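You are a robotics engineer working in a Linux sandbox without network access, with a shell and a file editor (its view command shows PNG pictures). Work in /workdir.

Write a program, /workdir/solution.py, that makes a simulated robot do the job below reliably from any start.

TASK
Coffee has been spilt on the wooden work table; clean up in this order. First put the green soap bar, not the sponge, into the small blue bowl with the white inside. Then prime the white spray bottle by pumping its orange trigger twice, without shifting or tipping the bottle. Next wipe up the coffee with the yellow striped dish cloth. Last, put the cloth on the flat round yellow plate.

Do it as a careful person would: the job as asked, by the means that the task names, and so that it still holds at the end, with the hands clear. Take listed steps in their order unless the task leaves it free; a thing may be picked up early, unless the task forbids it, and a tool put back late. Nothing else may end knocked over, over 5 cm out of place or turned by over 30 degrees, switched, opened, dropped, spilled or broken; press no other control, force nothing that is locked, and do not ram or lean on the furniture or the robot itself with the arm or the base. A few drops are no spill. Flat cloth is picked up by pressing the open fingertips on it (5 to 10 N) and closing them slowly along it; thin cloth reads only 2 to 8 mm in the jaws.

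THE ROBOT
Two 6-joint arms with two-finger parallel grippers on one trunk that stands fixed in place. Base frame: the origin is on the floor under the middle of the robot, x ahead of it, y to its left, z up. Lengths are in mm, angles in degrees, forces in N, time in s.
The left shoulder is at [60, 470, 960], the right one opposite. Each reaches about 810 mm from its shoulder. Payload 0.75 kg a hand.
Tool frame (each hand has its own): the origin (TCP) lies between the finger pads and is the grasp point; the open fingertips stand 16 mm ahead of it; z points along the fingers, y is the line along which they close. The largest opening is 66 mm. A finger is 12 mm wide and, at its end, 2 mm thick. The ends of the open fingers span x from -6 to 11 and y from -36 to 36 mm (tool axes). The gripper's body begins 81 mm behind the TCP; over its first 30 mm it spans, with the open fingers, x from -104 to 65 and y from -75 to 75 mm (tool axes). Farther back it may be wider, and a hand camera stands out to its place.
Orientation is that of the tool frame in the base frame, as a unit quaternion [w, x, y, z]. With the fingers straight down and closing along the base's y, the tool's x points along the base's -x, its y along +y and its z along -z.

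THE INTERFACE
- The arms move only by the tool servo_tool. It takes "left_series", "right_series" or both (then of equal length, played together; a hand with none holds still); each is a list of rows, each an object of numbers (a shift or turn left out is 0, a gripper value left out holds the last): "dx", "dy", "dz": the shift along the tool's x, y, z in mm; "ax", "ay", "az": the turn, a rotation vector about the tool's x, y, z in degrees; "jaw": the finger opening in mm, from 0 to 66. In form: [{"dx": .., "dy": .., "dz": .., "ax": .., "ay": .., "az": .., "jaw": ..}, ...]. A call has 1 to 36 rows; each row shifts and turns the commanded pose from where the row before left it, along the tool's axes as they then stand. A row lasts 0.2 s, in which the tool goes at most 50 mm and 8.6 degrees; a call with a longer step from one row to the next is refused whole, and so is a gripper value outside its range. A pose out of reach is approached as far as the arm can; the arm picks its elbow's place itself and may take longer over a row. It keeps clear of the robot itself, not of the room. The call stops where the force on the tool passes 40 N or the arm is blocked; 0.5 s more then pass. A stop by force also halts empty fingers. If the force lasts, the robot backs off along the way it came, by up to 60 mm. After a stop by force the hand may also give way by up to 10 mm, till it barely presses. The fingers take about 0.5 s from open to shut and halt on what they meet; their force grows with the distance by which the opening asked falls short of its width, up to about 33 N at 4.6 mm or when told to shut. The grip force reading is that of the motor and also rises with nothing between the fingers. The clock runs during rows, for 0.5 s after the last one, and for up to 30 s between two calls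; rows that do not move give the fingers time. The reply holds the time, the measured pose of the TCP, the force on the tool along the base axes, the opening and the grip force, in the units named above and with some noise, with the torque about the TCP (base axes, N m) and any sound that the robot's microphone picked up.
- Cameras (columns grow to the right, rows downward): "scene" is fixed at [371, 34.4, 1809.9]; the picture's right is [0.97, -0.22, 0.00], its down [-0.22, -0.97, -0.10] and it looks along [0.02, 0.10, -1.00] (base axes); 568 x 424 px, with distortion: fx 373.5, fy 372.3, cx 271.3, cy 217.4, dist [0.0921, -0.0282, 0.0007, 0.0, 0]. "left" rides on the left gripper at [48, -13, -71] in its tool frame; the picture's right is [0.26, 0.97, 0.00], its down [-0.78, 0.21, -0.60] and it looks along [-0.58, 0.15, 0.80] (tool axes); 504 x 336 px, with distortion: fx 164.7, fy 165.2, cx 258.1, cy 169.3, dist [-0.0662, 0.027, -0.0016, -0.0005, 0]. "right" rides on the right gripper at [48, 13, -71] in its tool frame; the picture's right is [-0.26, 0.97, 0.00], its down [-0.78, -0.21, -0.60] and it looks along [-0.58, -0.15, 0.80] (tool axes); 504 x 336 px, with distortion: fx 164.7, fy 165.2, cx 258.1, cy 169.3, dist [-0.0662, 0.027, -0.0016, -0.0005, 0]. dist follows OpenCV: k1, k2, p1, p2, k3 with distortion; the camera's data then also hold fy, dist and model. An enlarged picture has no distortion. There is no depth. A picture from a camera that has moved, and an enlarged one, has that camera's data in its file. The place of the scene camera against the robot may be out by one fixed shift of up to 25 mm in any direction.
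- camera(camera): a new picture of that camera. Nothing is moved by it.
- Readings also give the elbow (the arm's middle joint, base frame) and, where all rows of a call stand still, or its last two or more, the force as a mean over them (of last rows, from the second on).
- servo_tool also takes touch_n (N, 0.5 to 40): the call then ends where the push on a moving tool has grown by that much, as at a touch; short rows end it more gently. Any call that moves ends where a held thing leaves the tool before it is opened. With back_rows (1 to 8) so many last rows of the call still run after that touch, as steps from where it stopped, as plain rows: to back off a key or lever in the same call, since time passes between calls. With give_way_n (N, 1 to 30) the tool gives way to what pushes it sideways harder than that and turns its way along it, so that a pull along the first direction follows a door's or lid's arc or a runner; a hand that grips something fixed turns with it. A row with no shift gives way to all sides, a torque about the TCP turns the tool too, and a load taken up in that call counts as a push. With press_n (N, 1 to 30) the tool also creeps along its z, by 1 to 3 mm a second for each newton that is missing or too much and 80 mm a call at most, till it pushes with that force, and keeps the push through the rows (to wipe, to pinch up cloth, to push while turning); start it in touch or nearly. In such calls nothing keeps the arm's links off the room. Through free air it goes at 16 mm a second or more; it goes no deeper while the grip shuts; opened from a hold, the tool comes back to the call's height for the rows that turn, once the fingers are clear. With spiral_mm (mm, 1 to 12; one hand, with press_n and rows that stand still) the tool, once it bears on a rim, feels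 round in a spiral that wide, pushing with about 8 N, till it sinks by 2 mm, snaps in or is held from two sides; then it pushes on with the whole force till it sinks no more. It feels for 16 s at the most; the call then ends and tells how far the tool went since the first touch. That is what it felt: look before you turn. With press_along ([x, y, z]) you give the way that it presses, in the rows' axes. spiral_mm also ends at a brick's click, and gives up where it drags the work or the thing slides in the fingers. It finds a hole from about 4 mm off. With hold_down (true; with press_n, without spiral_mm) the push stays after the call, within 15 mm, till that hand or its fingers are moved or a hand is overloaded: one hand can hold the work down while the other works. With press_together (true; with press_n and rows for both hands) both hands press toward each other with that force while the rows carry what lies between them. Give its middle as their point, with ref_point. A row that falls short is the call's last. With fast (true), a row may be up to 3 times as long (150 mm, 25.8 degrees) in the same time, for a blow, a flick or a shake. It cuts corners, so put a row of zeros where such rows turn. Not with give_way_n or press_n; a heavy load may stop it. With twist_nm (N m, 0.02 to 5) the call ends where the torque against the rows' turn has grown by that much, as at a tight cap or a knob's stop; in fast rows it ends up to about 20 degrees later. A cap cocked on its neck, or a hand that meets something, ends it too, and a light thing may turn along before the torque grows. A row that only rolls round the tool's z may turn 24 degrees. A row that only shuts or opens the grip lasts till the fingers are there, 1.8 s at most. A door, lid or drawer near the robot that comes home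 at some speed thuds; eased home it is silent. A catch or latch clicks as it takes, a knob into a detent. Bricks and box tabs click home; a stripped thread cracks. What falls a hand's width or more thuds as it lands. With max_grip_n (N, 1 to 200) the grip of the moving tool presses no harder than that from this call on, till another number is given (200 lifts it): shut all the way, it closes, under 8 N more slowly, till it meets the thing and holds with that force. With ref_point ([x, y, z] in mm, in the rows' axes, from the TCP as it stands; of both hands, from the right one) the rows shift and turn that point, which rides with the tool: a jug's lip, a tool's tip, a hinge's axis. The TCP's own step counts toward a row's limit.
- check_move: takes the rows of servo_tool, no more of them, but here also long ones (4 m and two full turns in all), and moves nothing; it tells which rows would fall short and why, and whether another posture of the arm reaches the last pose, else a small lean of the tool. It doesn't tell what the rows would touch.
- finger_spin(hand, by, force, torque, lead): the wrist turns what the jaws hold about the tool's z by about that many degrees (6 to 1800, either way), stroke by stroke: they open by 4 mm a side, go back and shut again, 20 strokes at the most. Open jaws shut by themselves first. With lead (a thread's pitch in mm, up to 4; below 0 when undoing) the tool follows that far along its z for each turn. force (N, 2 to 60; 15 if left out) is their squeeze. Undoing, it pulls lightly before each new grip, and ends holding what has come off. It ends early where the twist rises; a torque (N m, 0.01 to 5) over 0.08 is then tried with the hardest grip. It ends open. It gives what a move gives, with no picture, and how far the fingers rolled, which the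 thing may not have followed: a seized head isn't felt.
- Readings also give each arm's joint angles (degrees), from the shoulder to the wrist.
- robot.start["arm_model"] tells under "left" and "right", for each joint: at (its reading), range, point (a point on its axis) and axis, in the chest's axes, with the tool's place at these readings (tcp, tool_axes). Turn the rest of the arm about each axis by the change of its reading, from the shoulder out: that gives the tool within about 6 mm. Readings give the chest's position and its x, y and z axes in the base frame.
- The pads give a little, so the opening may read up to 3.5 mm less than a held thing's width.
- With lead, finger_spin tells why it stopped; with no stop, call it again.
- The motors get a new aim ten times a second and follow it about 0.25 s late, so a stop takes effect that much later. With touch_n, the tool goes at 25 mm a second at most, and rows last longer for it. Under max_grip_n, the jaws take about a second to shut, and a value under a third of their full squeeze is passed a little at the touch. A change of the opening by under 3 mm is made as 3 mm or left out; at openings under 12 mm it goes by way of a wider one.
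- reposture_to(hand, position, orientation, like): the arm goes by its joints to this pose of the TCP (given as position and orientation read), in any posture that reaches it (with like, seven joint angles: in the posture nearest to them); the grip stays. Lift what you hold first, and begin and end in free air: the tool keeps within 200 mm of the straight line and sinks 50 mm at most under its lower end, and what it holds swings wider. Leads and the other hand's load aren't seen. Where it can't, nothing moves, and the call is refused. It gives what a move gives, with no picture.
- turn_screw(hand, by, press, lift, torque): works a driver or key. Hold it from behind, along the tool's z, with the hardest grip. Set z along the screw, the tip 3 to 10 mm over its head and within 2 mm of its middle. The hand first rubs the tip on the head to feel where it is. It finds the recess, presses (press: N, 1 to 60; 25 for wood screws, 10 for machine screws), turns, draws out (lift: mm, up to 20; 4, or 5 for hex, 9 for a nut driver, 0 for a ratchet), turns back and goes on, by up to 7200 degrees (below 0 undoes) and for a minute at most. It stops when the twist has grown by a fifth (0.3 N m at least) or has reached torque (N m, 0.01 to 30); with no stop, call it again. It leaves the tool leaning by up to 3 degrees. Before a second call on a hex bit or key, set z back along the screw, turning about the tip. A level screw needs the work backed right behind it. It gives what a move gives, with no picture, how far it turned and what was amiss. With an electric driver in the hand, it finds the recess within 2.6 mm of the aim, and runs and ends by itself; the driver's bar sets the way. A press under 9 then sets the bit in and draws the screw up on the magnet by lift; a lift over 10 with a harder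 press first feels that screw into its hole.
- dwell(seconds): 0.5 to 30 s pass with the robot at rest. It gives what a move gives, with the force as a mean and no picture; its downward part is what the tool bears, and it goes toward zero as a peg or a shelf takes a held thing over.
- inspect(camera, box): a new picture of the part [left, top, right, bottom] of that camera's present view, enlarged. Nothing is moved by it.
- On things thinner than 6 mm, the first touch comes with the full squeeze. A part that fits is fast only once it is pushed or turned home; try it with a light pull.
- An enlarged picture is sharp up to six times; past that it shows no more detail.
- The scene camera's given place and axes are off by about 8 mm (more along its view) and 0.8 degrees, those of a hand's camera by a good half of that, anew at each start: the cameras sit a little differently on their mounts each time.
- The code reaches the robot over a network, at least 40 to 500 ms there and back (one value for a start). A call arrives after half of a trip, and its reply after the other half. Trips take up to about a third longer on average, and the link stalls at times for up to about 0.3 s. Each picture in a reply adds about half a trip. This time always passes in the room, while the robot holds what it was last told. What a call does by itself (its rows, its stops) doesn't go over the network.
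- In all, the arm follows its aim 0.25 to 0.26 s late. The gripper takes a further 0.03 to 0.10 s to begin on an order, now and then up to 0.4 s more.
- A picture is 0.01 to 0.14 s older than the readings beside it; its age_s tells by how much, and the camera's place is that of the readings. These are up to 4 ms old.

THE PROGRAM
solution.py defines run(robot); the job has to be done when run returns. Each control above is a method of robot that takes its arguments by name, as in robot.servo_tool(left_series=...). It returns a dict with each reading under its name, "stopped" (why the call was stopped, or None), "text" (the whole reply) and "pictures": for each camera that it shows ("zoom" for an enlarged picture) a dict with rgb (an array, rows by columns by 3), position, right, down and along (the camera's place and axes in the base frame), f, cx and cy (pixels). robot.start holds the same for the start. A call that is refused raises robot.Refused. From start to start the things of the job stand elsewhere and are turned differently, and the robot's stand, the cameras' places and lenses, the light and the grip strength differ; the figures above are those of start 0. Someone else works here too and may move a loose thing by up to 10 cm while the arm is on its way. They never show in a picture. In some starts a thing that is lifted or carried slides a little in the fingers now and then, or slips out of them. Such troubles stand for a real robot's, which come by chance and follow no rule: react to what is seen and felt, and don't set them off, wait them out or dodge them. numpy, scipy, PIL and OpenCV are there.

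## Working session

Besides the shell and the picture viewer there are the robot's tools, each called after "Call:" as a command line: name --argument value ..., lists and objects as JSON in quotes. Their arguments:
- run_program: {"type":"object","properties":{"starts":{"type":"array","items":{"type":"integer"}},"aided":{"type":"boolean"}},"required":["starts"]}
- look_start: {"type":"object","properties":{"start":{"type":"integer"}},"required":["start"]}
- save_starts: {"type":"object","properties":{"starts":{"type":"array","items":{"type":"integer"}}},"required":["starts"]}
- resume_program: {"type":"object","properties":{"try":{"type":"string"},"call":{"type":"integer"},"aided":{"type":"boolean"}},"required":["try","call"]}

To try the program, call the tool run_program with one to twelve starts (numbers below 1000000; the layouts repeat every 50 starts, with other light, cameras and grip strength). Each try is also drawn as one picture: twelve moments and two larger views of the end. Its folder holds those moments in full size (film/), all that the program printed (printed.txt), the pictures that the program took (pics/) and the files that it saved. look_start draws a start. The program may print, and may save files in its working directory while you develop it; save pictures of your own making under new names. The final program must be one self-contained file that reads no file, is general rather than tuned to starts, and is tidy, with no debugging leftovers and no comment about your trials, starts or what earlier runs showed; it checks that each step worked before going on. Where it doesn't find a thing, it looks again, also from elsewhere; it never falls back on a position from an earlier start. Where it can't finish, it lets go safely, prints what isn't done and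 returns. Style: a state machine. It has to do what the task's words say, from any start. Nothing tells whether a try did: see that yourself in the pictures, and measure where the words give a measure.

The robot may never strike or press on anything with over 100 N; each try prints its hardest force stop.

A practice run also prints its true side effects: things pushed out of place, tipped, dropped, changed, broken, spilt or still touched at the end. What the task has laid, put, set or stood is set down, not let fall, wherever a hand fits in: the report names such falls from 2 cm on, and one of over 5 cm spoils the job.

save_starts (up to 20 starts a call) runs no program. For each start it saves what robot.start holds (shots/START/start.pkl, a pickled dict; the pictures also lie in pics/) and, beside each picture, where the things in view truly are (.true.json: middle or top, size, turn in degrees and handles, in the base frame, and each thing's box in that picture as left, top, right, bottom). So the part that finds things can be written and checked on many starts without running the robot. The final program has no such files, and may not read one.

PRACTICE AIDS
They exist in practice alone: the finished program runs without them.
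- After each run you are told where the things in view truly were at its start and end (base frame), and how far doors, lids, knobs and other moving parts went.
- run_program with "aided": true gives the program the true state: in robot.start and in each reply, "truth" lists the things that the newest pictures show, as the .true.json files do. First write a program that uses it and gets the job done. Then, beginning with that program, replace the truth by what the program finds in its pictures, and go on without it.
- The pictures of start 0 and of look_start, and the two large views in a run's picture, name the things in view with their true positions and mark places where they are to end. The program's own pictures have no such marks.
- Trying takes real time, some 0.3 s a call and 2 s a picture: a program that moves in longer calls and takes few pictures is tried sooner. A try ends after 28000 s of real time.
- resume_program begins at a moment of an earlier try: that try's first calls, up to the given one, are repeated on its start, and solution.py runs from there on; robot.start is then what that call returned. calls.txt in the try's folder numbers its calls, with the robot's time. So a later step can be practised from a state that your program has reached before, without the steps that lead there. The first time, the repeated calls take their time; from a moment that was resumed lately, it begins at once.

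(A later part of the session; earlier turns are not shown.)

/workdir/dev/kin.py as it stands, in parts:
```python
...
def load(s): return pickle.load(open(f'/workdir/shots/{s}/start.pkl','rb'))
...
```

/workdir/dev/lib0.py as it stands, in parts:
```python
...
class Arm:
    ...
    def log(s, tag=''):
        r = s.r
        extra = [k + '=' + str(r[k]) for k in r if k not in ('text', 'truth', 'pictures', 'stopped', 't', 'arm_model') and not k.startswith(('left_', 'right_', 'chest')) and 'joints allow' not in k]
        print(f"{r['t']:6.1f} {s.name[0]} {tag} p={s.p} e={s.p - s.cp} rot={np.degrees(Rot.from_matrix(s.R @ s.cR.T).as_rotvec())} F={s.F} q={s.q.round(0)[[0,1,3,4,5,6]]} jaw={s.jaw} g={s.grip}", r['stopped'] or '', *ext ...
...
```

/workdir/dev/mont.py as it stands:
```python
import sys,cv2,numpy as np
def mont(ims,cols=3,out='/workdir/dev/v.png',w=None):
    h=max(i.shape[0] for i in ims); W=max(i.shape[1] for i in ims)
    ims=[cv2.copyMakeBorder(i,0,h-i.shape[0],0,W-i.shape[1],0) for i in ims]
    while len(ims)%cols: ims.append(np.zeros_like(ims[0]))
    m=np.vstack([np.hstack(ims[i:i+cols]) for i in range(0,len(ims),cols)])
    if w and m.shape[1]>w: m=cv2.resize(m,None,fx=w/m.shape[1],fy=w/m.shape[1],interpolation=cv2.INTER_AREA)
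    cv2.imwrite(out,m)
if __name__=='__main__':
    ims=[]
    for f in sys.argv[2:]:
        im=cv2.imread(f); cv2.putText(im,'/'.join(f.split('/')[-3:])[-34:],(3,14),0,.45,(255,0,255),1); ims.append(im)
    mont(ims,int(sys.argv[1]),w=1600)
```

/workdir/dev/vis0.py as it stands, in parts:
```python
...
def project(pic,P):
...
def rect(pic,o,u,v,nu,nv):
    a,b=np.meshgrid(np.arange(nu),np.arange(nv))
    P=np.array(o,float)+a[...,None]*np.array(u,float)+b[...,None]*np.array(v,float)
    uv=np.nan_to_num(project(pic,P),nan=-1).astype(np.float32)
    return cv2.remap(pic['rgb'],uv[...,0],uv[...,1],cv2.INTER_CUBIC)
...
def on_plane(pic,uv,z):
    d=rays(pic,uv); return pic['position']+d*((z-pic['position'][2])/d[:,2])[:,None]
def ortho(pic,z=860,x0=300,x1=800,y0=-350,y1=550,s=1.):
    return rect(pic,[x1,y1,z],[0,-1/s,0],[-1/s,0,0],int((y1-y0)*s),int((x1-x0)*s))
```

Call:
run_program --starts '[2]' --aided true

```text
start 2: the program ran to its end; ended at 24 s after 18 calls; force stops 0; side effects: dish cloth was laid on the spill, not wiped over it; picture: runs/006_start2/film.png
truly, at the start (base frame, mm): olive oil soap bar middle [520.0, 320.0, 884.0], turned -90.0 degrees; grater bowl top [429.0, 152.0, 867.0], turned 0.0 degrees; spray bottle trigger middle [590.0, 81.0, 1085.0], turned to -0.0 degrees (shut 0.0, open 20.0); dish cloth middle [510.0, -167.0, 862.0], its own corners [[398.0, -117.0, 861.0], [399.0, -118.0, 863.0], [614.0, -113.0, 863.0], [616.0, -111.0, 861.0]], 54% lying open; side plate middle [520.0, 320.0, 869.0], turned -90.0 degrees; green olive middle [473.0, 750.0, 876.0], turned 32.0 degrees; green olive middle [493.0, 723.0, 876.0], turned -25.0 degrees; green olive middle [501.0, 763.0, 876.0], turned 83.0 degrees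; green olive middle [514.0, 739.0, 876.0], turned -47.0 degrees; olive dish middle [510.0, 750.0, 875.0], turned 90.0 degrees; green olive middle [517.0, 786.0, 876.0], turned -61.0 degrees; small blue bowl middle [429.0, 152.0, 891.0], turned 0.0 degrees; green olive middle [540.0, 743.0, 876.0], turned 70.0 degrees; green olive middle [542.0, 770.0, 876.0], turned 102.0 degrees; almond middle [490.0, 593.0, 875.0], turned -145.0 degrees; almond middle [472.0, 562.0, 875.0], turned -21.0 degrees
truly, at the end (base frame, mm): olive oil soap bar middle [520.0, 320.0, 884.0], turned -90.0 degrees; spray bottle trigger middle [590.0, 81.0, 1085.0], turned to -0.0 degrees (shut 0.0, open 20.0); dish cloth middle [498.0, -144.0, 862.0], its own corners [[386.0, -99.0, 861.0], [386.0, -100.0, 863.0], [604.0, -92.0, 863.0], [606.0, -91.0, 861.0]], 52% lying open; side plate middle [520.0, 320.0, 869.0], turned -90.0 degrees; small blue bowl middle [429.0, 152.0, 891.0], turned 0.0 degrees; spray bottle middle [590.0, 117.0, 995.0], turned 90.0 degrees; citrus press ram middle [790.0, -30.0, 1177.0], slid to -0.0 (shut 0.0, open 75.0); sponge middle [770.0, 140.0, 876.0]; almond middle [497.0, 516.0, 875.0], turned 64.0 degrees; almond middle [465.0, 533.0, 875.0], turned 95.0 degrees; almond middle [530.0, 518.0, 875.0], turned 74.0 degrees; clock pendulum middle [715.0, -270.0, 1356.0], turned to 0.0 degrees (shut -14.0, open 14.0)
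truly, parts that move: spray bottle trigger turns from 0 (shut) to 20 (open) degrees: -0 at the start, -0 to -0 on the way, -0 at the end; work table right drawer slides from 0 (shut) to 340 (open) mm: 0 at the start, 0 to 0 on the way, 0 at the end; citrus press ram slides from 0 (shut) to 75 (open) mm: -0 at the start, -0 to -0 on the way, -0 at the end; clock pendulum turns from -14 (shut) to 14 (open) degrees: 0 at the start, 0 to 0 on the way, 0 at the end
0.7 -0.5] F=[11.3  7.  15.5] q=[34. 43. 59.  0. 77.  0.] jaw=65.9 g=0.0 
t: 13.6
left_position: [371.0, 141.6, 1020.8]
left_orientation: [0.438, 0.335, 0.801, -0.235]
left_wrist_force: [-1.4, 1.7, 2.2]
left_mean force: [-0.3, 1.02, 2.2]
left_torque: [0.02, -0.1, 0.04]
left_opening: 66.0
left_finger_force: 0.1
left_joint angles: [44.0, -8.0, 0.0, 126.5, 70.0, 6.3, -67.9]
left_elbow: [72.0, 457.9, 1264.8]
right_position: [511.6, -165.1, 878.0]
right_orientation: [0.008, -0.288, 0.958, 0.005]
right_wrist_force: [11.3, 7.0, 15.5]
right_mean force: [5.3, 3.26, 8.8]
right_torque: [-0.63, 0.37, -0.1]
right_opening: 65.9
right_finger_force: 0.0
right_joint angles: [33.9, 42.9, 0.0, 58.9, 0.3, 77.2, 0.3]
right_elbow: [265.9, -332.1, 1138.9]
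right joints allow a turn about the tool's z of: [170.0, -170.0]
chest position: [-0.3, -0.0, 960.0]
chest axes: [[1.0, 0.0, 0.0003], [0.0, 1.0, 0.0], [-0.0003, 0.0, 1.0]]
  20.6 r close p=[ 512.8 -165.   876.3] e=[  2.8   2.  -13.7] rot=[ 1.2 -0.9 -0.2] F=[ 0.2 -0.8 11.5] q=[34. 43. 59.  0. 76. -0.] jaw=0.0 g=25.8 
t: 20.6
left_position: [370.6, 142.0, 1019.3]
left_orientation: [0.436, 0.335, 0.802, -0.234]
left_wrist_force: [-0.3, 2.2, 2.1]
left_mean force: [-1.43, 1.76, 1.85]
left_torque: [0.04, -0.06, 0.05]
left_opening: 66.0
left_finger_force: 0.0
left_joint angles: [44.0, -7.9, 0.0, 126.6, 70.0, 6.4, -67.9]
left_elbow: [73.0, 457.9, 1265.0]
right_position: [512.8, -165.0, 876.3]
right_orientation: [0.011, -0.29, 0.957, 0.008]
right_wrist_force: [0.2, -0.8, 11.5]
right_mean force: [4.17, 1.2, 11.37]
right_torque: [0.12, 0.1, 0.01]
right_opening: 0.0
right_finger_force: 25.8
right_joint angles: [33.8, 42.8, 0.0, 59.4, 0.5, 76.3, -0.1]
right_elbow: [265.9, -331.9, 1139.9]
right joints allow a turn about the tool's z of: [170.0, -170.0]
chest position: [-0.2, -0.0, 960.0]
chest axes: [[1.0, 0.0, 0.0002], [0.0, 1.0, 0.0], [-0.0002, 0.0, 1.0]]
  22.1 r lift p=[ 506.3 -167.   890.3] e=[-3.7  0.   0.3] rot=[-0.3  1.2 -0.1] F=[-7.8 -6.1 -6.1] q=[34. 43. 57.  0. 82.  0.] jaw=0.0 g=25.4 
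  23.7 r lift p=[ 510.3 -164.2  982.3] e=[ 0.3  2.8 92.3] rot=[ 0.4  0.4 -0.1] F=[-19.4 -13.2  -7.9] q=[34. 43. 39.  0. 98.  0.] jaw=0.0 g=25.8 
{'name': 'dish cloth', 'centre': [498.0, -144.0, 862.0], 'corners': [[605.0, -200.0, 861.0], [606.0, -91.0, 861.0], [386.0, -99.0, 861.0], [396.0, -209.0, 861.0]], 'top_z': 871.0, 'own_corners': [[386.0, -99.0, 861.0], [386.0, -100.0, 863.0], [604.0, -92.0, 863.0], [606.0, -91.0, 861.0]], 'lies_open': 0.52}
```

```bash
cd /workdir/runs/006_start2; grep -E '^ +[0-9]' printed.txt; ls pics/*.png; python3 /workdir/dev/mont.py 3 $(ls pics/*.png | grep -v 000_)
```

```text
   3.5 l  p=[ 325.6  331.7 1117.1] e=[-4.4  1.7 -2.9] rot=[ 0.9  0.  -0.1] F=[-11.4   6.2 -11.7] q=[ 28. -10.  90.  -1. 100.  28.] jaw=66.0 g=0.0 
   6.6 l  p=[ 371.1  141.5 1022.7] e=[-8.9 41.5 22.7] rot=[ 7.6 11.6  9.3] F=[3.7 1.4 3.6] q=[ 44.  -8. 126.  64.   6. -62.] jaw=66.0 g=0.0  left hand out of reach, approached as far as the arm can=row 11 (row 11: the arm can't take that pose from this posture; short by 8.0 mm and 3.0 degrees)
   9.1 r above p=[ 506.7 -167.5  985.6] e=[-3.3 -0.5  3.6] rot=[ 0.5  0.  -0.3] F=[-23.8 -15.6  -8.5] q=[34. 41. 42.  0. 97.  0.] jaw=66.0 g=0.0 
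  10.6 r above p=[ 510.  -165.9  908.7] e=[0.  1.1 6.7] rot=[ 0.5 -0.2 -0.3] F=[2.5 2.7 5.7] q=[34. 42. 55.  0. 83.  0.] jaw=66.0 g=0.0 
  11.3 r above p=[ 510.1 -165.6  895.5] e=[0.1 1.4 5.5] rot=[ 0.6 -0.2 -0.5] F=[4.1 1.8 5.2] q=[34. 42. 57.  0. 80.  0.] jaw=66.0 g=0.0 
  13.6 r press p=[ 511.6 -165.1  878. ] e=[  1.6   1.9 -12. ] rot=[ 0.8 -0.7 -0.5] F=[11.3  7.  15.5] q=[34. 43. 59.  0. 77.  0.] jaw=65.9 g=0.0 
  20.6 r close p=[ 512.8 -165.   876.3] e=[  2.8   2.  -13.7] rot=[ 1.2 -0.9 -0.2] F=[ 0.2 -0.8 11.5] q=[34. 43. 59.  0. 76. -0.] jaw=0.0 g=25.8 
  22.1 r lift p=[ 506.3 -167.   890.3] e=[-3.7  0.   0.3] rot=[-0.3  1.2 -0.1] F=[-7.8 -6.1 -6.1] q=[34. 43. 57.  0. 82.  0.] jaw=0.0 g=25.4 
  23.7 r lift p=[ 510.3 -164.2  982.3] e=[ 0.3  2.8 92.3] rot=[ 0.4  0.4 -0.1] F=[-19.4 -13.2  -7.9] q=[34. 43. 39.  0. 98.  0.] jaw=0.0 g=25.8 
pics/000_left.png
pics/000_right.png
pics/000_scene.png
pics/005_right.png
pics/008_right.png
pics/011_right.png
pics/014_right.png
pics/016_right.png
pics/017_left.png
pics/019_right.png
pics/020_left.png
pics/021_scene.png
```

View /workdir/dev/v.png

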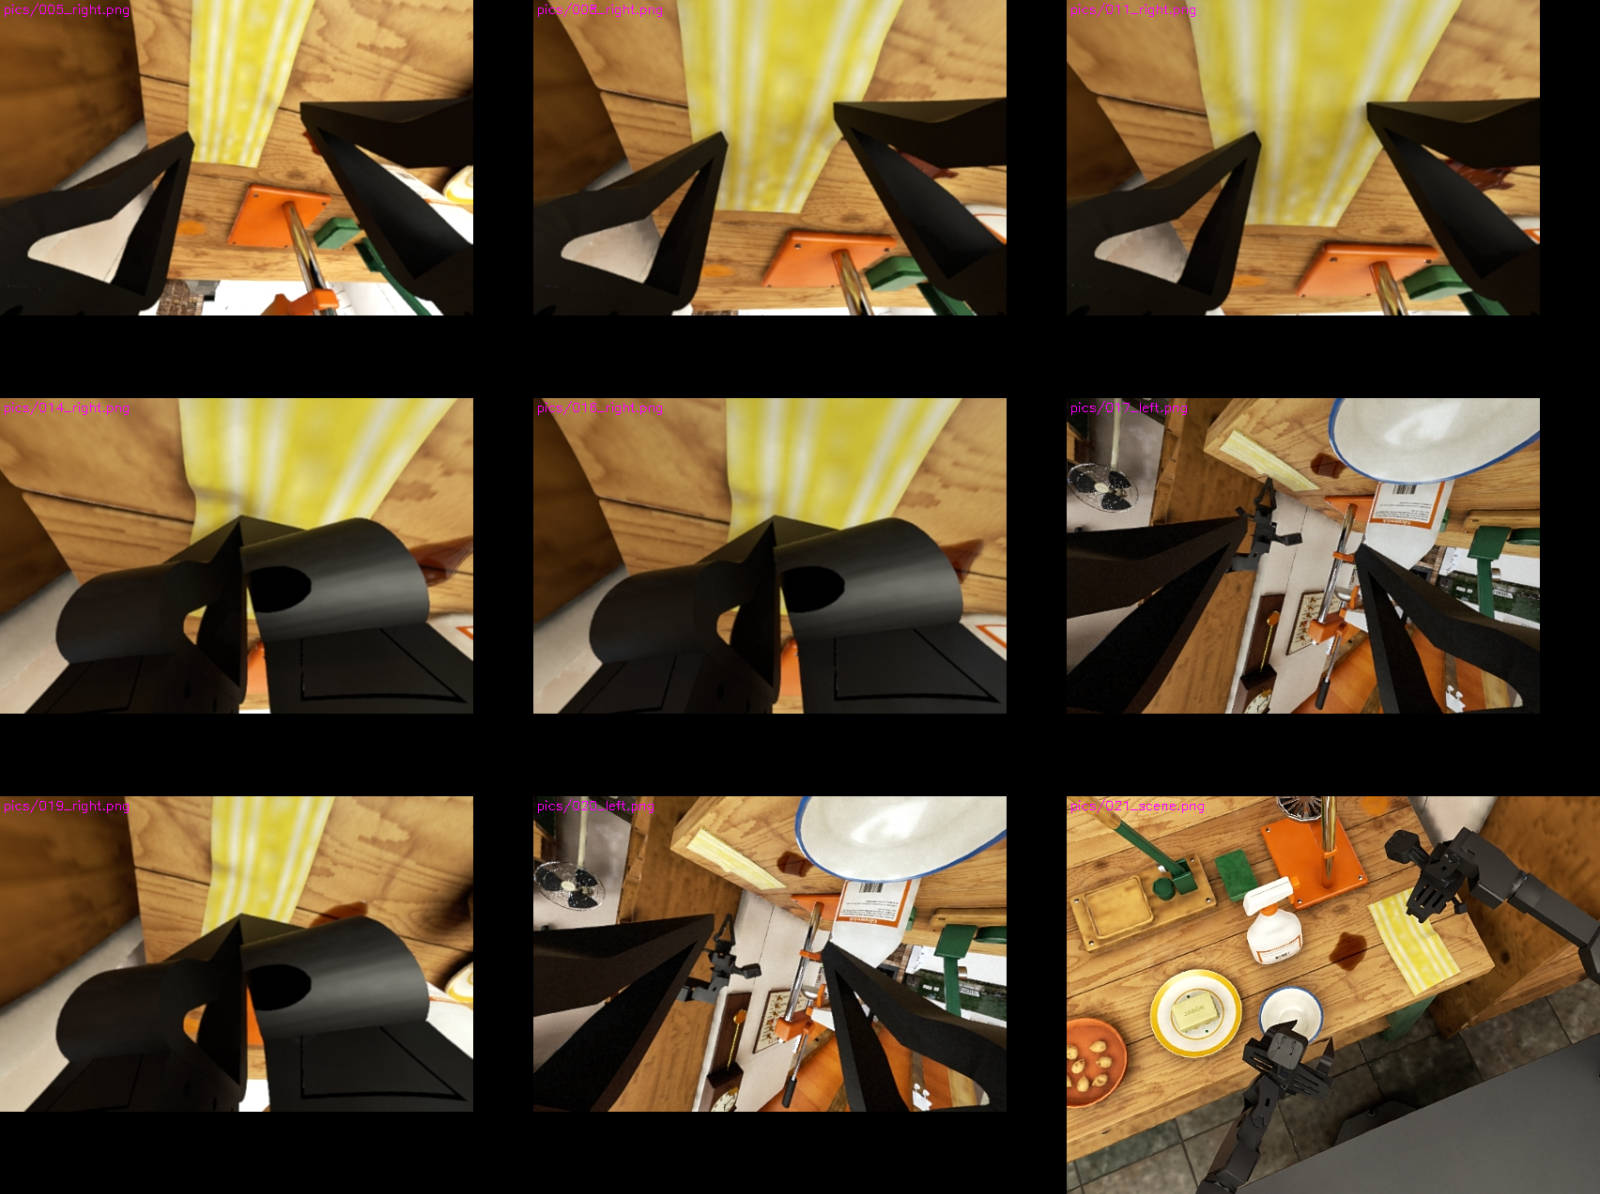

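```bash
cd /workdir; cat > dev/reg.py <<'E'
import sys,json; sys.path.insert(0,'/workdir/dev')
from vis0 import *; from mont import mont; from kin import load
from scipy.spatial.transform import Rotation as Rot
from scipy.optimize import least_squares
np.set_printoptions(precision=1,suppress=True)
X1,Y1=950,650
def om(pic): return ortho(pic,860,300,X1,-400,Y1,1.)
def prep(im):
    g=cv2.cvtColor(im,cv2.COLOR_RGB2GRAY).astype(np.float32)
    m=cv2.erode((g>35).astype(np.uint8),np.ones((5,5),np.uint8)).astype(np.float32)
    l=np.log(g+10); mu=cv2.GaussianBlur(l*m,(0,0),10)/(cv2.GaussianBlur(m,(0,0),10)+1e-3)
    return np.clip(128+(l-mu)*m*500,0,255).astype(np.uint8),m.astype(np.uint8)
sift=cv2.SIFT_create(contrastThreshold=.02)
def moved(pic,x):
    R=Rot.from_rotvec(x[3:]).as_matrix(); q=dict(pic)
    q['position']=pic['position']+x[:3]
    for k in ('right','down','along'): q[k]=R@pic[k]
    return q
def register(pic,scene,show=False):
    A,ma=prep(om(scene)); ka,da=sift.detectAndCompute(A,ma)
    pa=np.array([k.pt for k in ka]); x=np.zeros(6)
    for it in range(2):
        cur=moved(pic,x)
        B,mb=prep(om(cur)); kb,db=sift.detectAndCompute(B,mb)
        pb=np.array([k.pt for k in kb])
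        mask=(np.linalg.norm(pb[:,None]-pa[None],axis=2)<(90 if it==0 else 15)).astype(np.uint8)
        M=[m[0] for m in cv2.BFMatcher().knnMatch(db,da,2,mask) if len(m)==2 and m[0].distance<.85*m[1].distance]
        a=pa[[m.trainIdx for m in M]]; b=pb[[m.queryIdx for m in M]]
        H,inl=cv2.findHomography(b,a,cv2.RANSAC,2.5,maxIters=5000); inl=inl.ravel()>0
        W=lambda p:np.c_[X1-p[:,1],Y1-p[:,0],np.full(len(p),860.)]
        uv=project(cur,W(b[inl])); P=W(a[inl])
        r=least_squares(lambda x:(on_plane(moved(pic,x),uv,860)-P)[:,:2].ravel(),x,loss='soft_l1',x_scale=[1,1,1,.005,.005,.005]); x=r.x
    if show: mont([A,B],1)
    return x,inl.sum(),len(M),np.sqrt(np.mean(r.fun**2))
if __name__=='__main__':
    scene=load(int(sys.argv[2]))['pictures']['scene']
    for e in pickle.load(open(sys.argv[1]+'/log.pkl','rb')):
        if e['cam']=='scene': continue
        try: x,n,m,rms=register(e['pic'],scene,e['tag']=='above')
        except Exception as ex: print(e['tag'],'fail'); continue
        h=e['cam']; p=np.array(e['r'][h+'_position']); q=e['r'][h+'_orientation']; R=Rot.from_quat(q[1:]+q[:1]).as_matrix()
        dR=Rot.from_rotvec(x[3:]); tp=e['pic']['position']+x[:3]+dR.apply(p-e['pic']['position'])
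        print(e['tag'],h,n,m,round(rms,2),'dcam',x[:3],'rot base',np.degrees(x[3:]),'rot tool',R.T@np.degrees(x[3:]),'dtcp',tp-p)
E
python3 dev/reg.py runs/006_start2 2; python3 dev/reg.py runs/005_start0 0;  python3 dev/reg.py runs/006_start2 2 >/dev/null
```

```text
H150 failTraceback (most recent call last):
  File "/workdir/dev/reg.py", line 41, in <module>
    h=e['cam']; p=np.array(e['r'][h+'_position']); q=e['r'][h+'_orientation']; R=Rot.from_quat(q[1:]+q[:1]).as_matrix()
                           ~~~~~~^^^^^^^^^^^^^^^
KeyError: 'right_position'
Traceback (most recent call last):
  File "/workdir/dev/reg.py", line 41, in <module>
    h=e['cam']; p=np.array(e['r'][h+'_position']); q=e['r'][h+'_orientation']; R=Rot.from_quat(q[1:]+q[:1]).as_matrix()
                           ~~~~~~^^^^^^^^^^^^^^^
KeyError: 'left_position'
Traceback (most recent call last):
  File "/workdir/dev/reg.py", line 41, in <module>
    h=e['cam']; p=np.array(e['r'][h+'_position']); q=e['r'][h+'_orientation']; R=Rot.from_quat(q[1:]+q[:1]).as_matrix()
                           ~~~~~~^^^^^^^^^^^^^^^
KeyError: 'right_position'
```

View /workdir/dev/v.png

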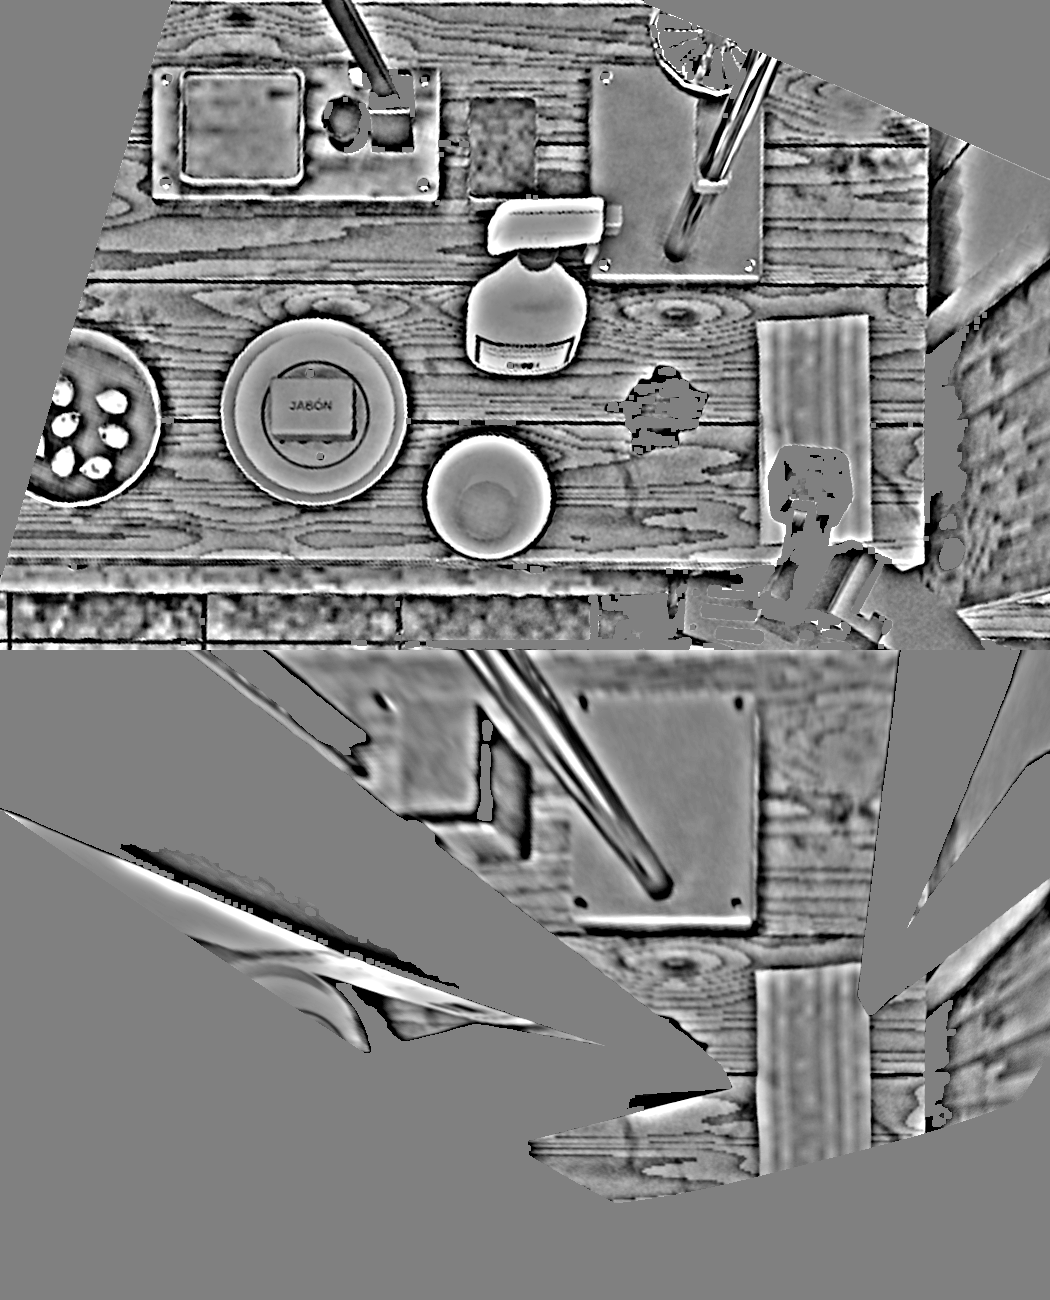

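```bash
cd /workdir; python3 - <<'E'
import re
s=open('dev/reg.py').read()
s=s.replace("h=e['cam']; p=np.array(e['r'][h+'_position']); q=e['r'][h+'_orientation']; R=Rot.from_quat(q[1:]+q[:1]).as_matrix()","h=e['cam']; p,R=tool(e['pic'],h)")
s=s.replace("if __name__","""def tool(pic,h):
    g=1 if h=='left' else -1
    al=np.array([-.577,.153*g,.802]); ri=np.array([.256*g,.967,0]); al/=np.linalg.norm(al); ri-=al*(ri@al); ri/=np.linalg.norm(ri)
    M=np.column_stack([ri,np.cross(al,ri),al]); C=np.column_stack([pic['right'],pic['down'],pic['along']])
    R=C@M.T
    return pic['position']-R@np.array([48,-12.7*g,-70.7]),R
if __name__""")
open('dev/reg.py','w').write(s)
E
python3 dev/reg.py runs/006_start2 2; python3 dev/reg.py runs/005_start0 0; python3 -c "
import pickle
e=pickle.load(open('runs/006_start2/log.pkl','rb'))[0]; print({k:v for k,v in e['r'].items() if k!='truth'})"
```

```text
above right 457 678 0.63 dcam [17.1  8.3  2.3] rot base [ 2.2  1.  -5.2] rot tool [-2.4 -0.4  5.2] dtcp [17.3  6.8  2.1]
above right 231 435 0.69 dcam [17.2  9.   2.1] rot base [ 2.3  1.  -5.8] rot tool [-2.5 -0.5  5.8] dtcp [17.6  7.1  1.9]
pressed right 162 346 0.78 dcam [16.6  9.5  1.1] rot base [ 2.1  1.  -6.1] rot tool [-2.2 -0.3  6.1] dtcp [17.   6.9  0.8]
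closed right 25 80 0.91 dcam [17.3  8.8  0.7] rot base [ 2.3  1.1 -5.9] rot tool [-2.4 -0.4  6. ] dtcp [17.6  6.5  0.4]
lift40 right 56 142 0.41 dcam [17.6  9.8  0.4] rot base [ 1.8  1.2 -5.9] rot tool [-2.3 -0.1  5.8] dtcp [17.6  7.5 -0. ]
 left 179 422 0.7 dcam [13.4  7.8 -2.3] rot base [ 2.  -2.1 -2.6] rot tool [0.7 0.3 3.8] dtcp [10.7  4.6 -1.9]
lift120 right 217 445 0.73 dcam [16.7  8.7  1.9] rot base [ 2.2  0.8 -5.1] rot tool [-2.3 -0.6  5.1] dtcp [17.1  7.2  1.9]
 left 186 405 0.72 dcam [12.8  7.7 -3. ] rot base [ 1.9 -2.3 -2.6] rot tool [0.7 0.2 3.9] dtcp [10.1  4.6 -2.3]
H150 fail
H70 left 8 39 3.43 dcam [201.5 219.6  22.4] rot base [-81.8 -40.1  35.7] rot tool [-35.2 -40.1 -82. ] dtcp [141.7 291.7 -33.5]
H70 fail
U150 left 331 781 0.77 dcam [13.2  1.2 -7.4] rot base [3.7 1.4 0.3] rot tool [ 0.3 -1.4  3.7] dtcp [12.   4.8 -9.7]
U70 left 347 826 0.76 dcam [17.2  1.5 -5.3] rot base [3.6 2.  0.2] rot tool [ 0.3 -1.9  3.6] dtcp [15.5  4.9 -8.4]
U70 left 305 781 0.78 dcam [12.8  2.  -8. ] rot base [3.5 0.9 0.3] rot tool [ 0.3 -0.9  3.5] dtcp [12.1  5.3 -9.8]
{'stopped': None, 'text': 'taken', 'taken': ''}
```

```bash
cd /workdir; cat > dev/a3.py <<'E'
import sys,json; sys.path.insert(0,'/workdir/dev')
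from vis0 import *; from mont import mont; from kin import load
ims=[]
for s in (0,1,2,3,4,5,17,28,37):
    d=load(s)
    for h in ('left','right'):
        im=d['pictures'][h]['rgb'][80:170,165:355,::-1]
        im=cv2.resize(im,None,fx=2.8,fy=2.8,interpolation=cv2.INTER_CUBIC)
        im=(255*(im/255.)**.6).astype(np.uint8)
        cv2.putText(im,f'{s}{h}',(5,20),0,.6,(255,0,0),2); ims.append(im)
mont(ims[0::2]+ims[1::2],3)
E
python3 dev/a3.py
```

```text
(no output)
```

View /workdir/dev/v.png

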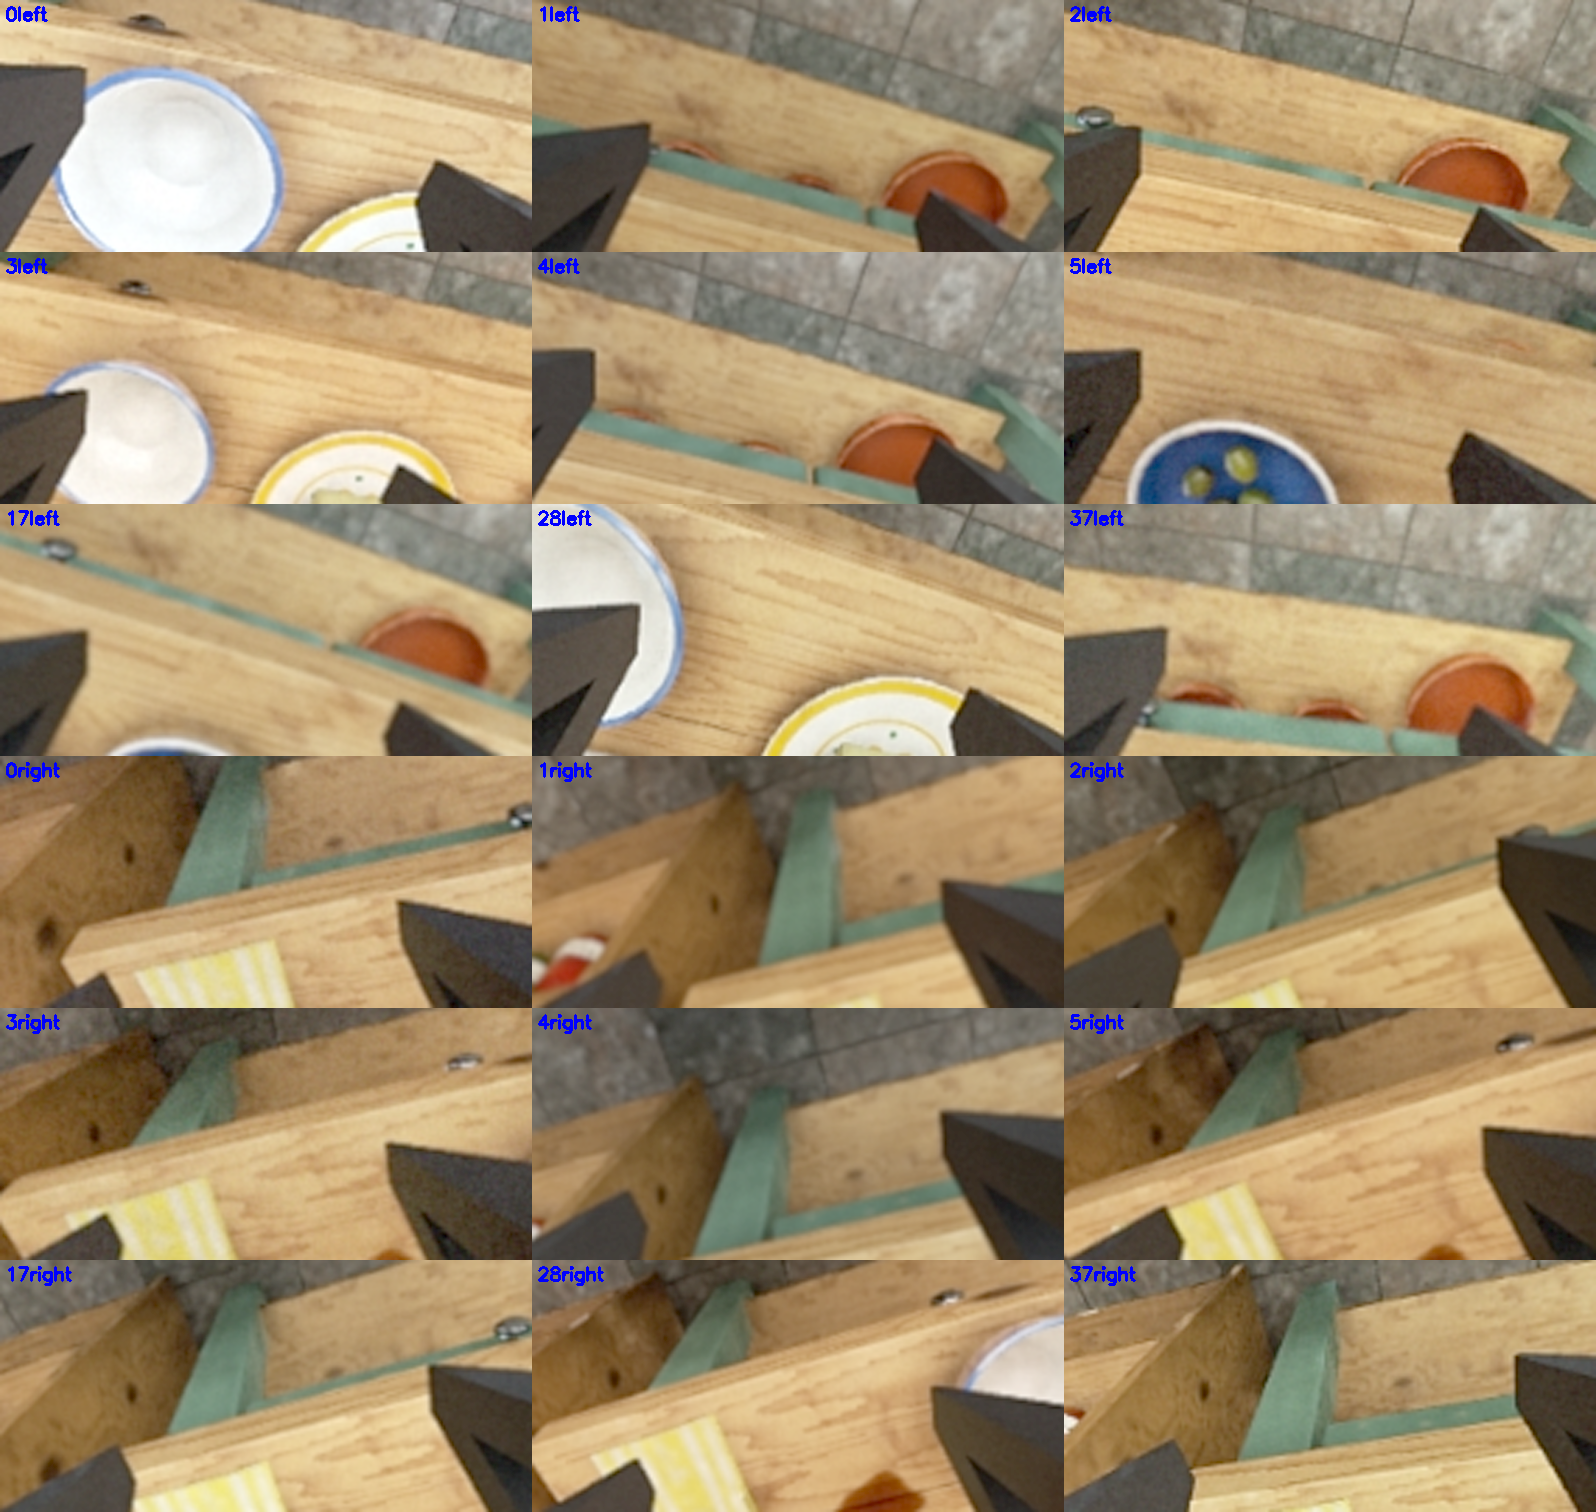

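```bash
cd /workdir; cat > dev/a4.py <<'E'
import sys,json; sys.path.insert(0,'/workdir/dev')
from vis0 import *; from mont import mont; from kin import load
from scipy.spatial.transform import Rotation as Rot
from scipy.optimize import least_squares
np.set_printoptions(precision=2,suppress=True,linewidth=150)
# nominal mounts
M={}
for h in ('left','right'):
    ps=[];Cs=[]
    for s in range(40):
        d=load(s); p=d['pictures'][h]; q=d[h+'_orientation']; R=Rot.from_quat(q[1:]+q[:1]).as_matrix()
        ps.append(R.T@(p['position']-d[h+'_position'])); Cs.append(R.T@np.column_stack([p['right'],p['down'],p['along']]))
        assert p['f']==164.7
    M[h]=(np.mean(ps,0),Rot.from_matrix(Cs).mean().as_matrix()); print(h,M[h][0],M[h][1].T.round(4).tolist())
pickle.dump(M,open('dev/mounts.pkl','wb'))
ims=[]
for h in ('left','right'):
    acc=0
    for s in range(40):
        p=dict(load(s)['pictures'][h]); p['position']=M[h][0]; p['right'],p['down'],p['along']=M[h][1].T
        v=p['rgb'].max(2); p['rgb']=(v<62).astype(np.float32)
        acc=acc+np.hstack([rect(p,[40,y,30],[-.2,0,0],[0,0,-.2],400,500) for y in (-33,33)])
    im=cv2.cvtColor(np.clip(255-acc/40*255,0,255).astype(np.uint8),cv2.COLOR_GRAY2BGR)
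    for k in range(0,800,50): cv2.line(im,(k,0),(k,500),(255,0,0) if k%400!=200 else (0,0,255),1)
    for k in range(0,500,50): cv2.line(im,(0,k),(800,k),(255,0,0) if k!=150 else (0,0,255),1)
    ims.append(im)
mont(ims,2)
E
python3 dev/a4.py
```

```text
left [ 48.09 -12.82 -70.03] [[0.2562, 0.9666, -0.0], [-0.7758, 0.2056, -0.5965], [-0.5766, 0.1528, 0.8026]]
right [ 48.14  12.75 -71.13] [[-0.2562, 0.9666, 0.0002], [-0.7756, -0.2055, -0.5968], [-0.5768, -0.1531, 0.8024]]
```

View /workdir/dev/v.png

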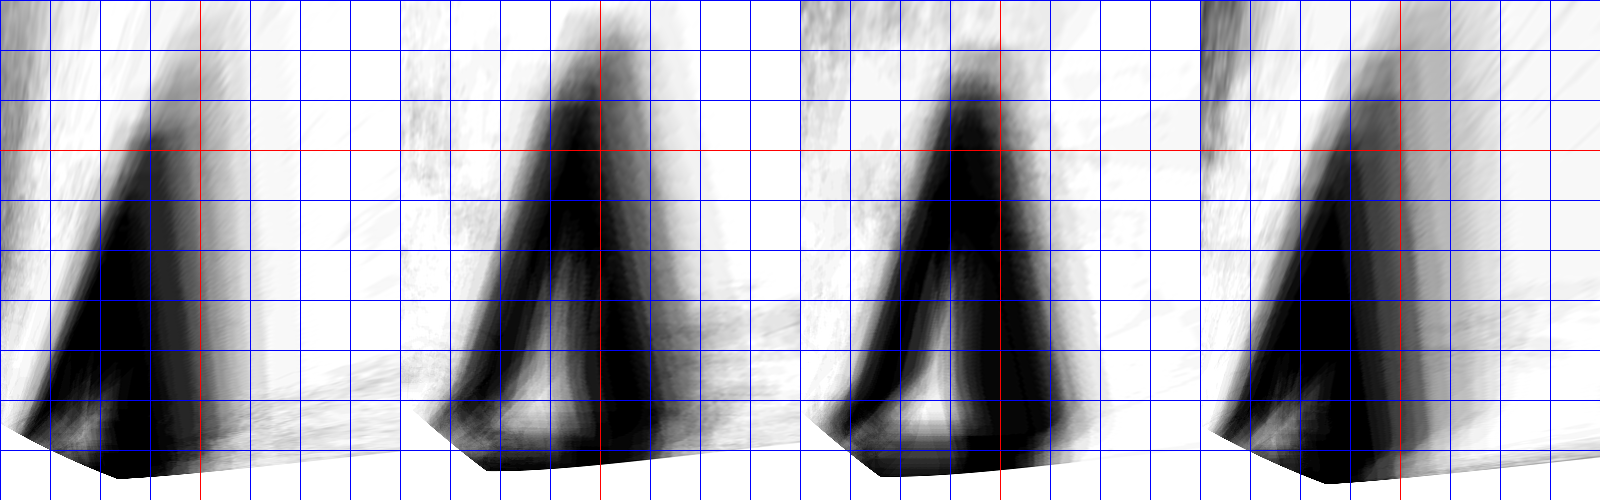

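```bash
cd /workdir; cat > dev/a5.py <<'E'
import sys,json; sys.path.insert(0,'/workdir/dev')
from vis0 import *; from mont import mont; from kin import load
from scipy.spatial.transform import Rotation as Rot
from scipy.optimize import least_squares, minimize
from scipy.ndimage import map_coordinates
np.set_printoptions(precision=2,suppress=True,linewidth=150)
M=pickle.load(open('dev/mounts.pkl','rb'))
def cam(p,h,x):
    p=dict(p); p['position']=M[h][0]+x[:3]; p['right'],p['down'],p['along']=(Rot.from_rotvec(np.radians(x[3:6])).as_matrix()@M[h][1]).T; return p
def outline(m):
    # corner a (camera side), corner b (far side), far edge end, near edge end
    a=np.array([m[0],33,m[1]]); b=np.array([m[2],33,m[3]]); c=np.array([m[4],m[5],-45]); d=np.array([m[6],m[7],-10])
    segs=[]
    for g in (1,-1):
        G=np.array([1,g,1])
        for (u,v,n) in ((d,a,10),(a,b,8),(b,c,16)):
            t=np.linspace(.12,.88,n)[:,None]
            P=(u+(v-u)*t)*G; segs.append((P,P+(v-u)*G*.01,np.full(n,g)))
    return [np.concatenate(k) for k in zip(*segs)]
def uvn(p,o):
    uv=project(p,o[0]); t=project(p,o[1])-uv; t/=np.linalg.norm(t,axis=1)[:,None]
    return uv,np.c_[t[:,1],-t[:,0]]*-o[2][:,None]
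def samp(F,uv): return map_coordinates(F,[uv[...,1],uv[...,0]],order=1,mode='nearest')
m=np.array([8,16,-3,16,-10,33,14,42.])
data=[]
for s in range(40):
    for h in ('left','right'):
        p=load(s)['pictures'][h]; V=p['rgb'].max(2).astype(np.float32)
        data.append(dict(s=s,h=h,p=p,V=V,F=np.clip(V,40,110),x=np.zeros(6)))
o=outline(m)
g=np.arange(-9,9.1,1.5)
grid=np.array(np.meshgrid(g,g,g)).reshape(3,-1).T
for D in data:
    Fb=cv2.GaussianBlur(D['F'],(0,0),1.5); p=cam(D['p'],D['h'],np.zeros(6)); uv,n=uvn(p,o)
    UV=project(p,o[0][None]-grid[:,None])
    sc=(samp(Fb,UV+3*n)-samp(Fb,UV-3*n)).mean(1); D['x'][:3]=grid[sc.argmax()]
for it,w in enumerate((5,4,3,2.5,2.5)):
    o=outline(m)
    for D in data:
        uv,n=uvn(cam(D['p'],D['h'],D['x']),o); t=np.arange(-w,w+.01,.25)
        pr=samp(cv2.GaussianBlur(D['V'],(0,0),.7),uv[:,None]+n[:,None]*t[None,:,None]); gr=np.gradient(pr,axis=1)
        k=gr.argmax(1); D['e']=uv+n*t[k][:,None]; D['n']=n; D['w']=np.clip(gr.max(1)/5,0,1)*(pr[:,0]<80)
    def res(v):
        o=outline(v[:8]); out=[]
        for i,D in enumerate(data):
            x=v[8+6*i:14+6*i]; uv=project(cam(D['p'],D['h'],x),o[0])
            out.append(np.r_[((uv-D['e'])*D['n']).sum(1)*D['w']/.4,x[:3]/3.,x[3:]/.3])
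        return np.concatenate(out)
    from scipy.sparse import lil_matrix
    N=len(o[0])+6; S=lil_matrix((N*80,8+480)); S[:,:8]=1
    for i in range(80): S[N*i:N*i+N,8+6*i:14+6*i]=1
    r=least_squares(res,np.r_[m,np.concatenate([D['x'] for D in data])],jac_sparsity=S,loss='soft_l1',max_nfev=25)
    m=r.x[:8]; X=r.x[8:].reshape(-1,6)
    for D,x in zip(data,X): D['x']=x
    print(m,np.median(np.abs(r.fun)),X[0::2].mean(0),X[1::2].mean(0),X.std(0))
ims=[]
o=outline(m)
for D in data[:12]:
    uv,n=uvn(cam(D['p'],D['h'],D['x']),o)
    im=cv2.resize(D['p']['rgb'][70:280,125:391,::-1],None,fx=2,fy=2,interpolation=cv2.INTER_CUBIC)
    for u in uv: cv2.circle(im,tuple(((u-[125,70]+.5)*2-.5).round().astype(int)),1,(0,255,0),-1)
    ims.append(im); print(D['s'],D['h'],D['x'])
mont(ims,3)
pickle.dump({(D['s'],D['h']):D['x'] for D in data},open('dev/mountfit.pkl','wb'))
E
time python3 dev/a5.py
```

```text
[  9.5   16.89  -0.84  16.59 -19.35  37.45  14.82  44.9 ] 0.4036890331893058 [ 0.69  1.43  0.29 -0.01  0.01 -0.26] [-0.79 -0.14  1.05 -0.11  0.01  0.06] [4.12 2.86 4.98 0.24 0.23 0.4 ]
[  9.59  16.53  -0.74  16.54 -21.51  38.34  14.86  44.77] 0.39165562977331486 [ 0.7   1.36  0.03 -0.04  0.04 -0.28] [-0.67 -0.14  0.87 -0.13 -0.04  0.06] [4.02 2.88 5.05 0.28 0.25 0.42]
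[  9.6   16.45  -0.75  16.5  -21.52  38.34  14.82  44.85] 0.4499667243958356 [ 0.72  1.37 -0.03 -0.03  0.03 -0.28] [-0.68 -0.15  0.81 -0.13 -0.03  0.05] [4.03 2.9  5.03 0.28 0.25 0.41]
[  9.62  16.4   -0.74  16.47 -21.45  38.32  14.83  44.82] 0.49294504598599037 [ 0.73  1.36 -0.07 -0.04  0.03 -0.28] [-0.68 -0.14  0.77 -0.13 -0.03  0.06] [4.04 2.9  5.03 0.27 0.25 0.4 ]
[  9.62  16.39  -0.74  16.44 -21.46  38.33  14.81  44.84] 0.5064724819489048 [ 0.74  1.37 -0.08 -0.03  0.03 -0.28] [-0.68 -0.14  0.75 -0.13 -0.03  0.07] [4.04 2.9  5.03 0.27 0.25 0.39]
0 left [-10.04   3.18   5.13  -0.08  -0.22  -0.18]
0 right [ 5.86  3.95 -1.28  0.11 -0.1   0.38]
1 left [  4.29   0.24 -10.89  -0.25   0.44   0.23]
1 right [ 2.1   0.18 -3.99  0.16  0.33 -0.4 ]
2 left [-0.57  3.9   7.32  0.06 -0.1   0.09]
2 right [-7.55 -2.39  3.38  0.3  -0.1   0.39]
3 left [ 4.55  3.24  1.4  -0.2  -0.19 -0.16]
3 right [ 5.11  4.09 -7.31 -0.39  0.38  0.29]
4 left [-3.8   7.4   4.58  0.23  0.07 -0.41]
4 right [-2.67 -0.22 -0.72 -0.48 -0.   -0.16]
5 left [-2.78  5.92  0.3  -0.05 -0.01  0.02]
5 right [-0.88  0.06  2.43  0.03  0.2   0.22]
real	0m12.598s
user	0m12.240s
sys	0m0.265s
```

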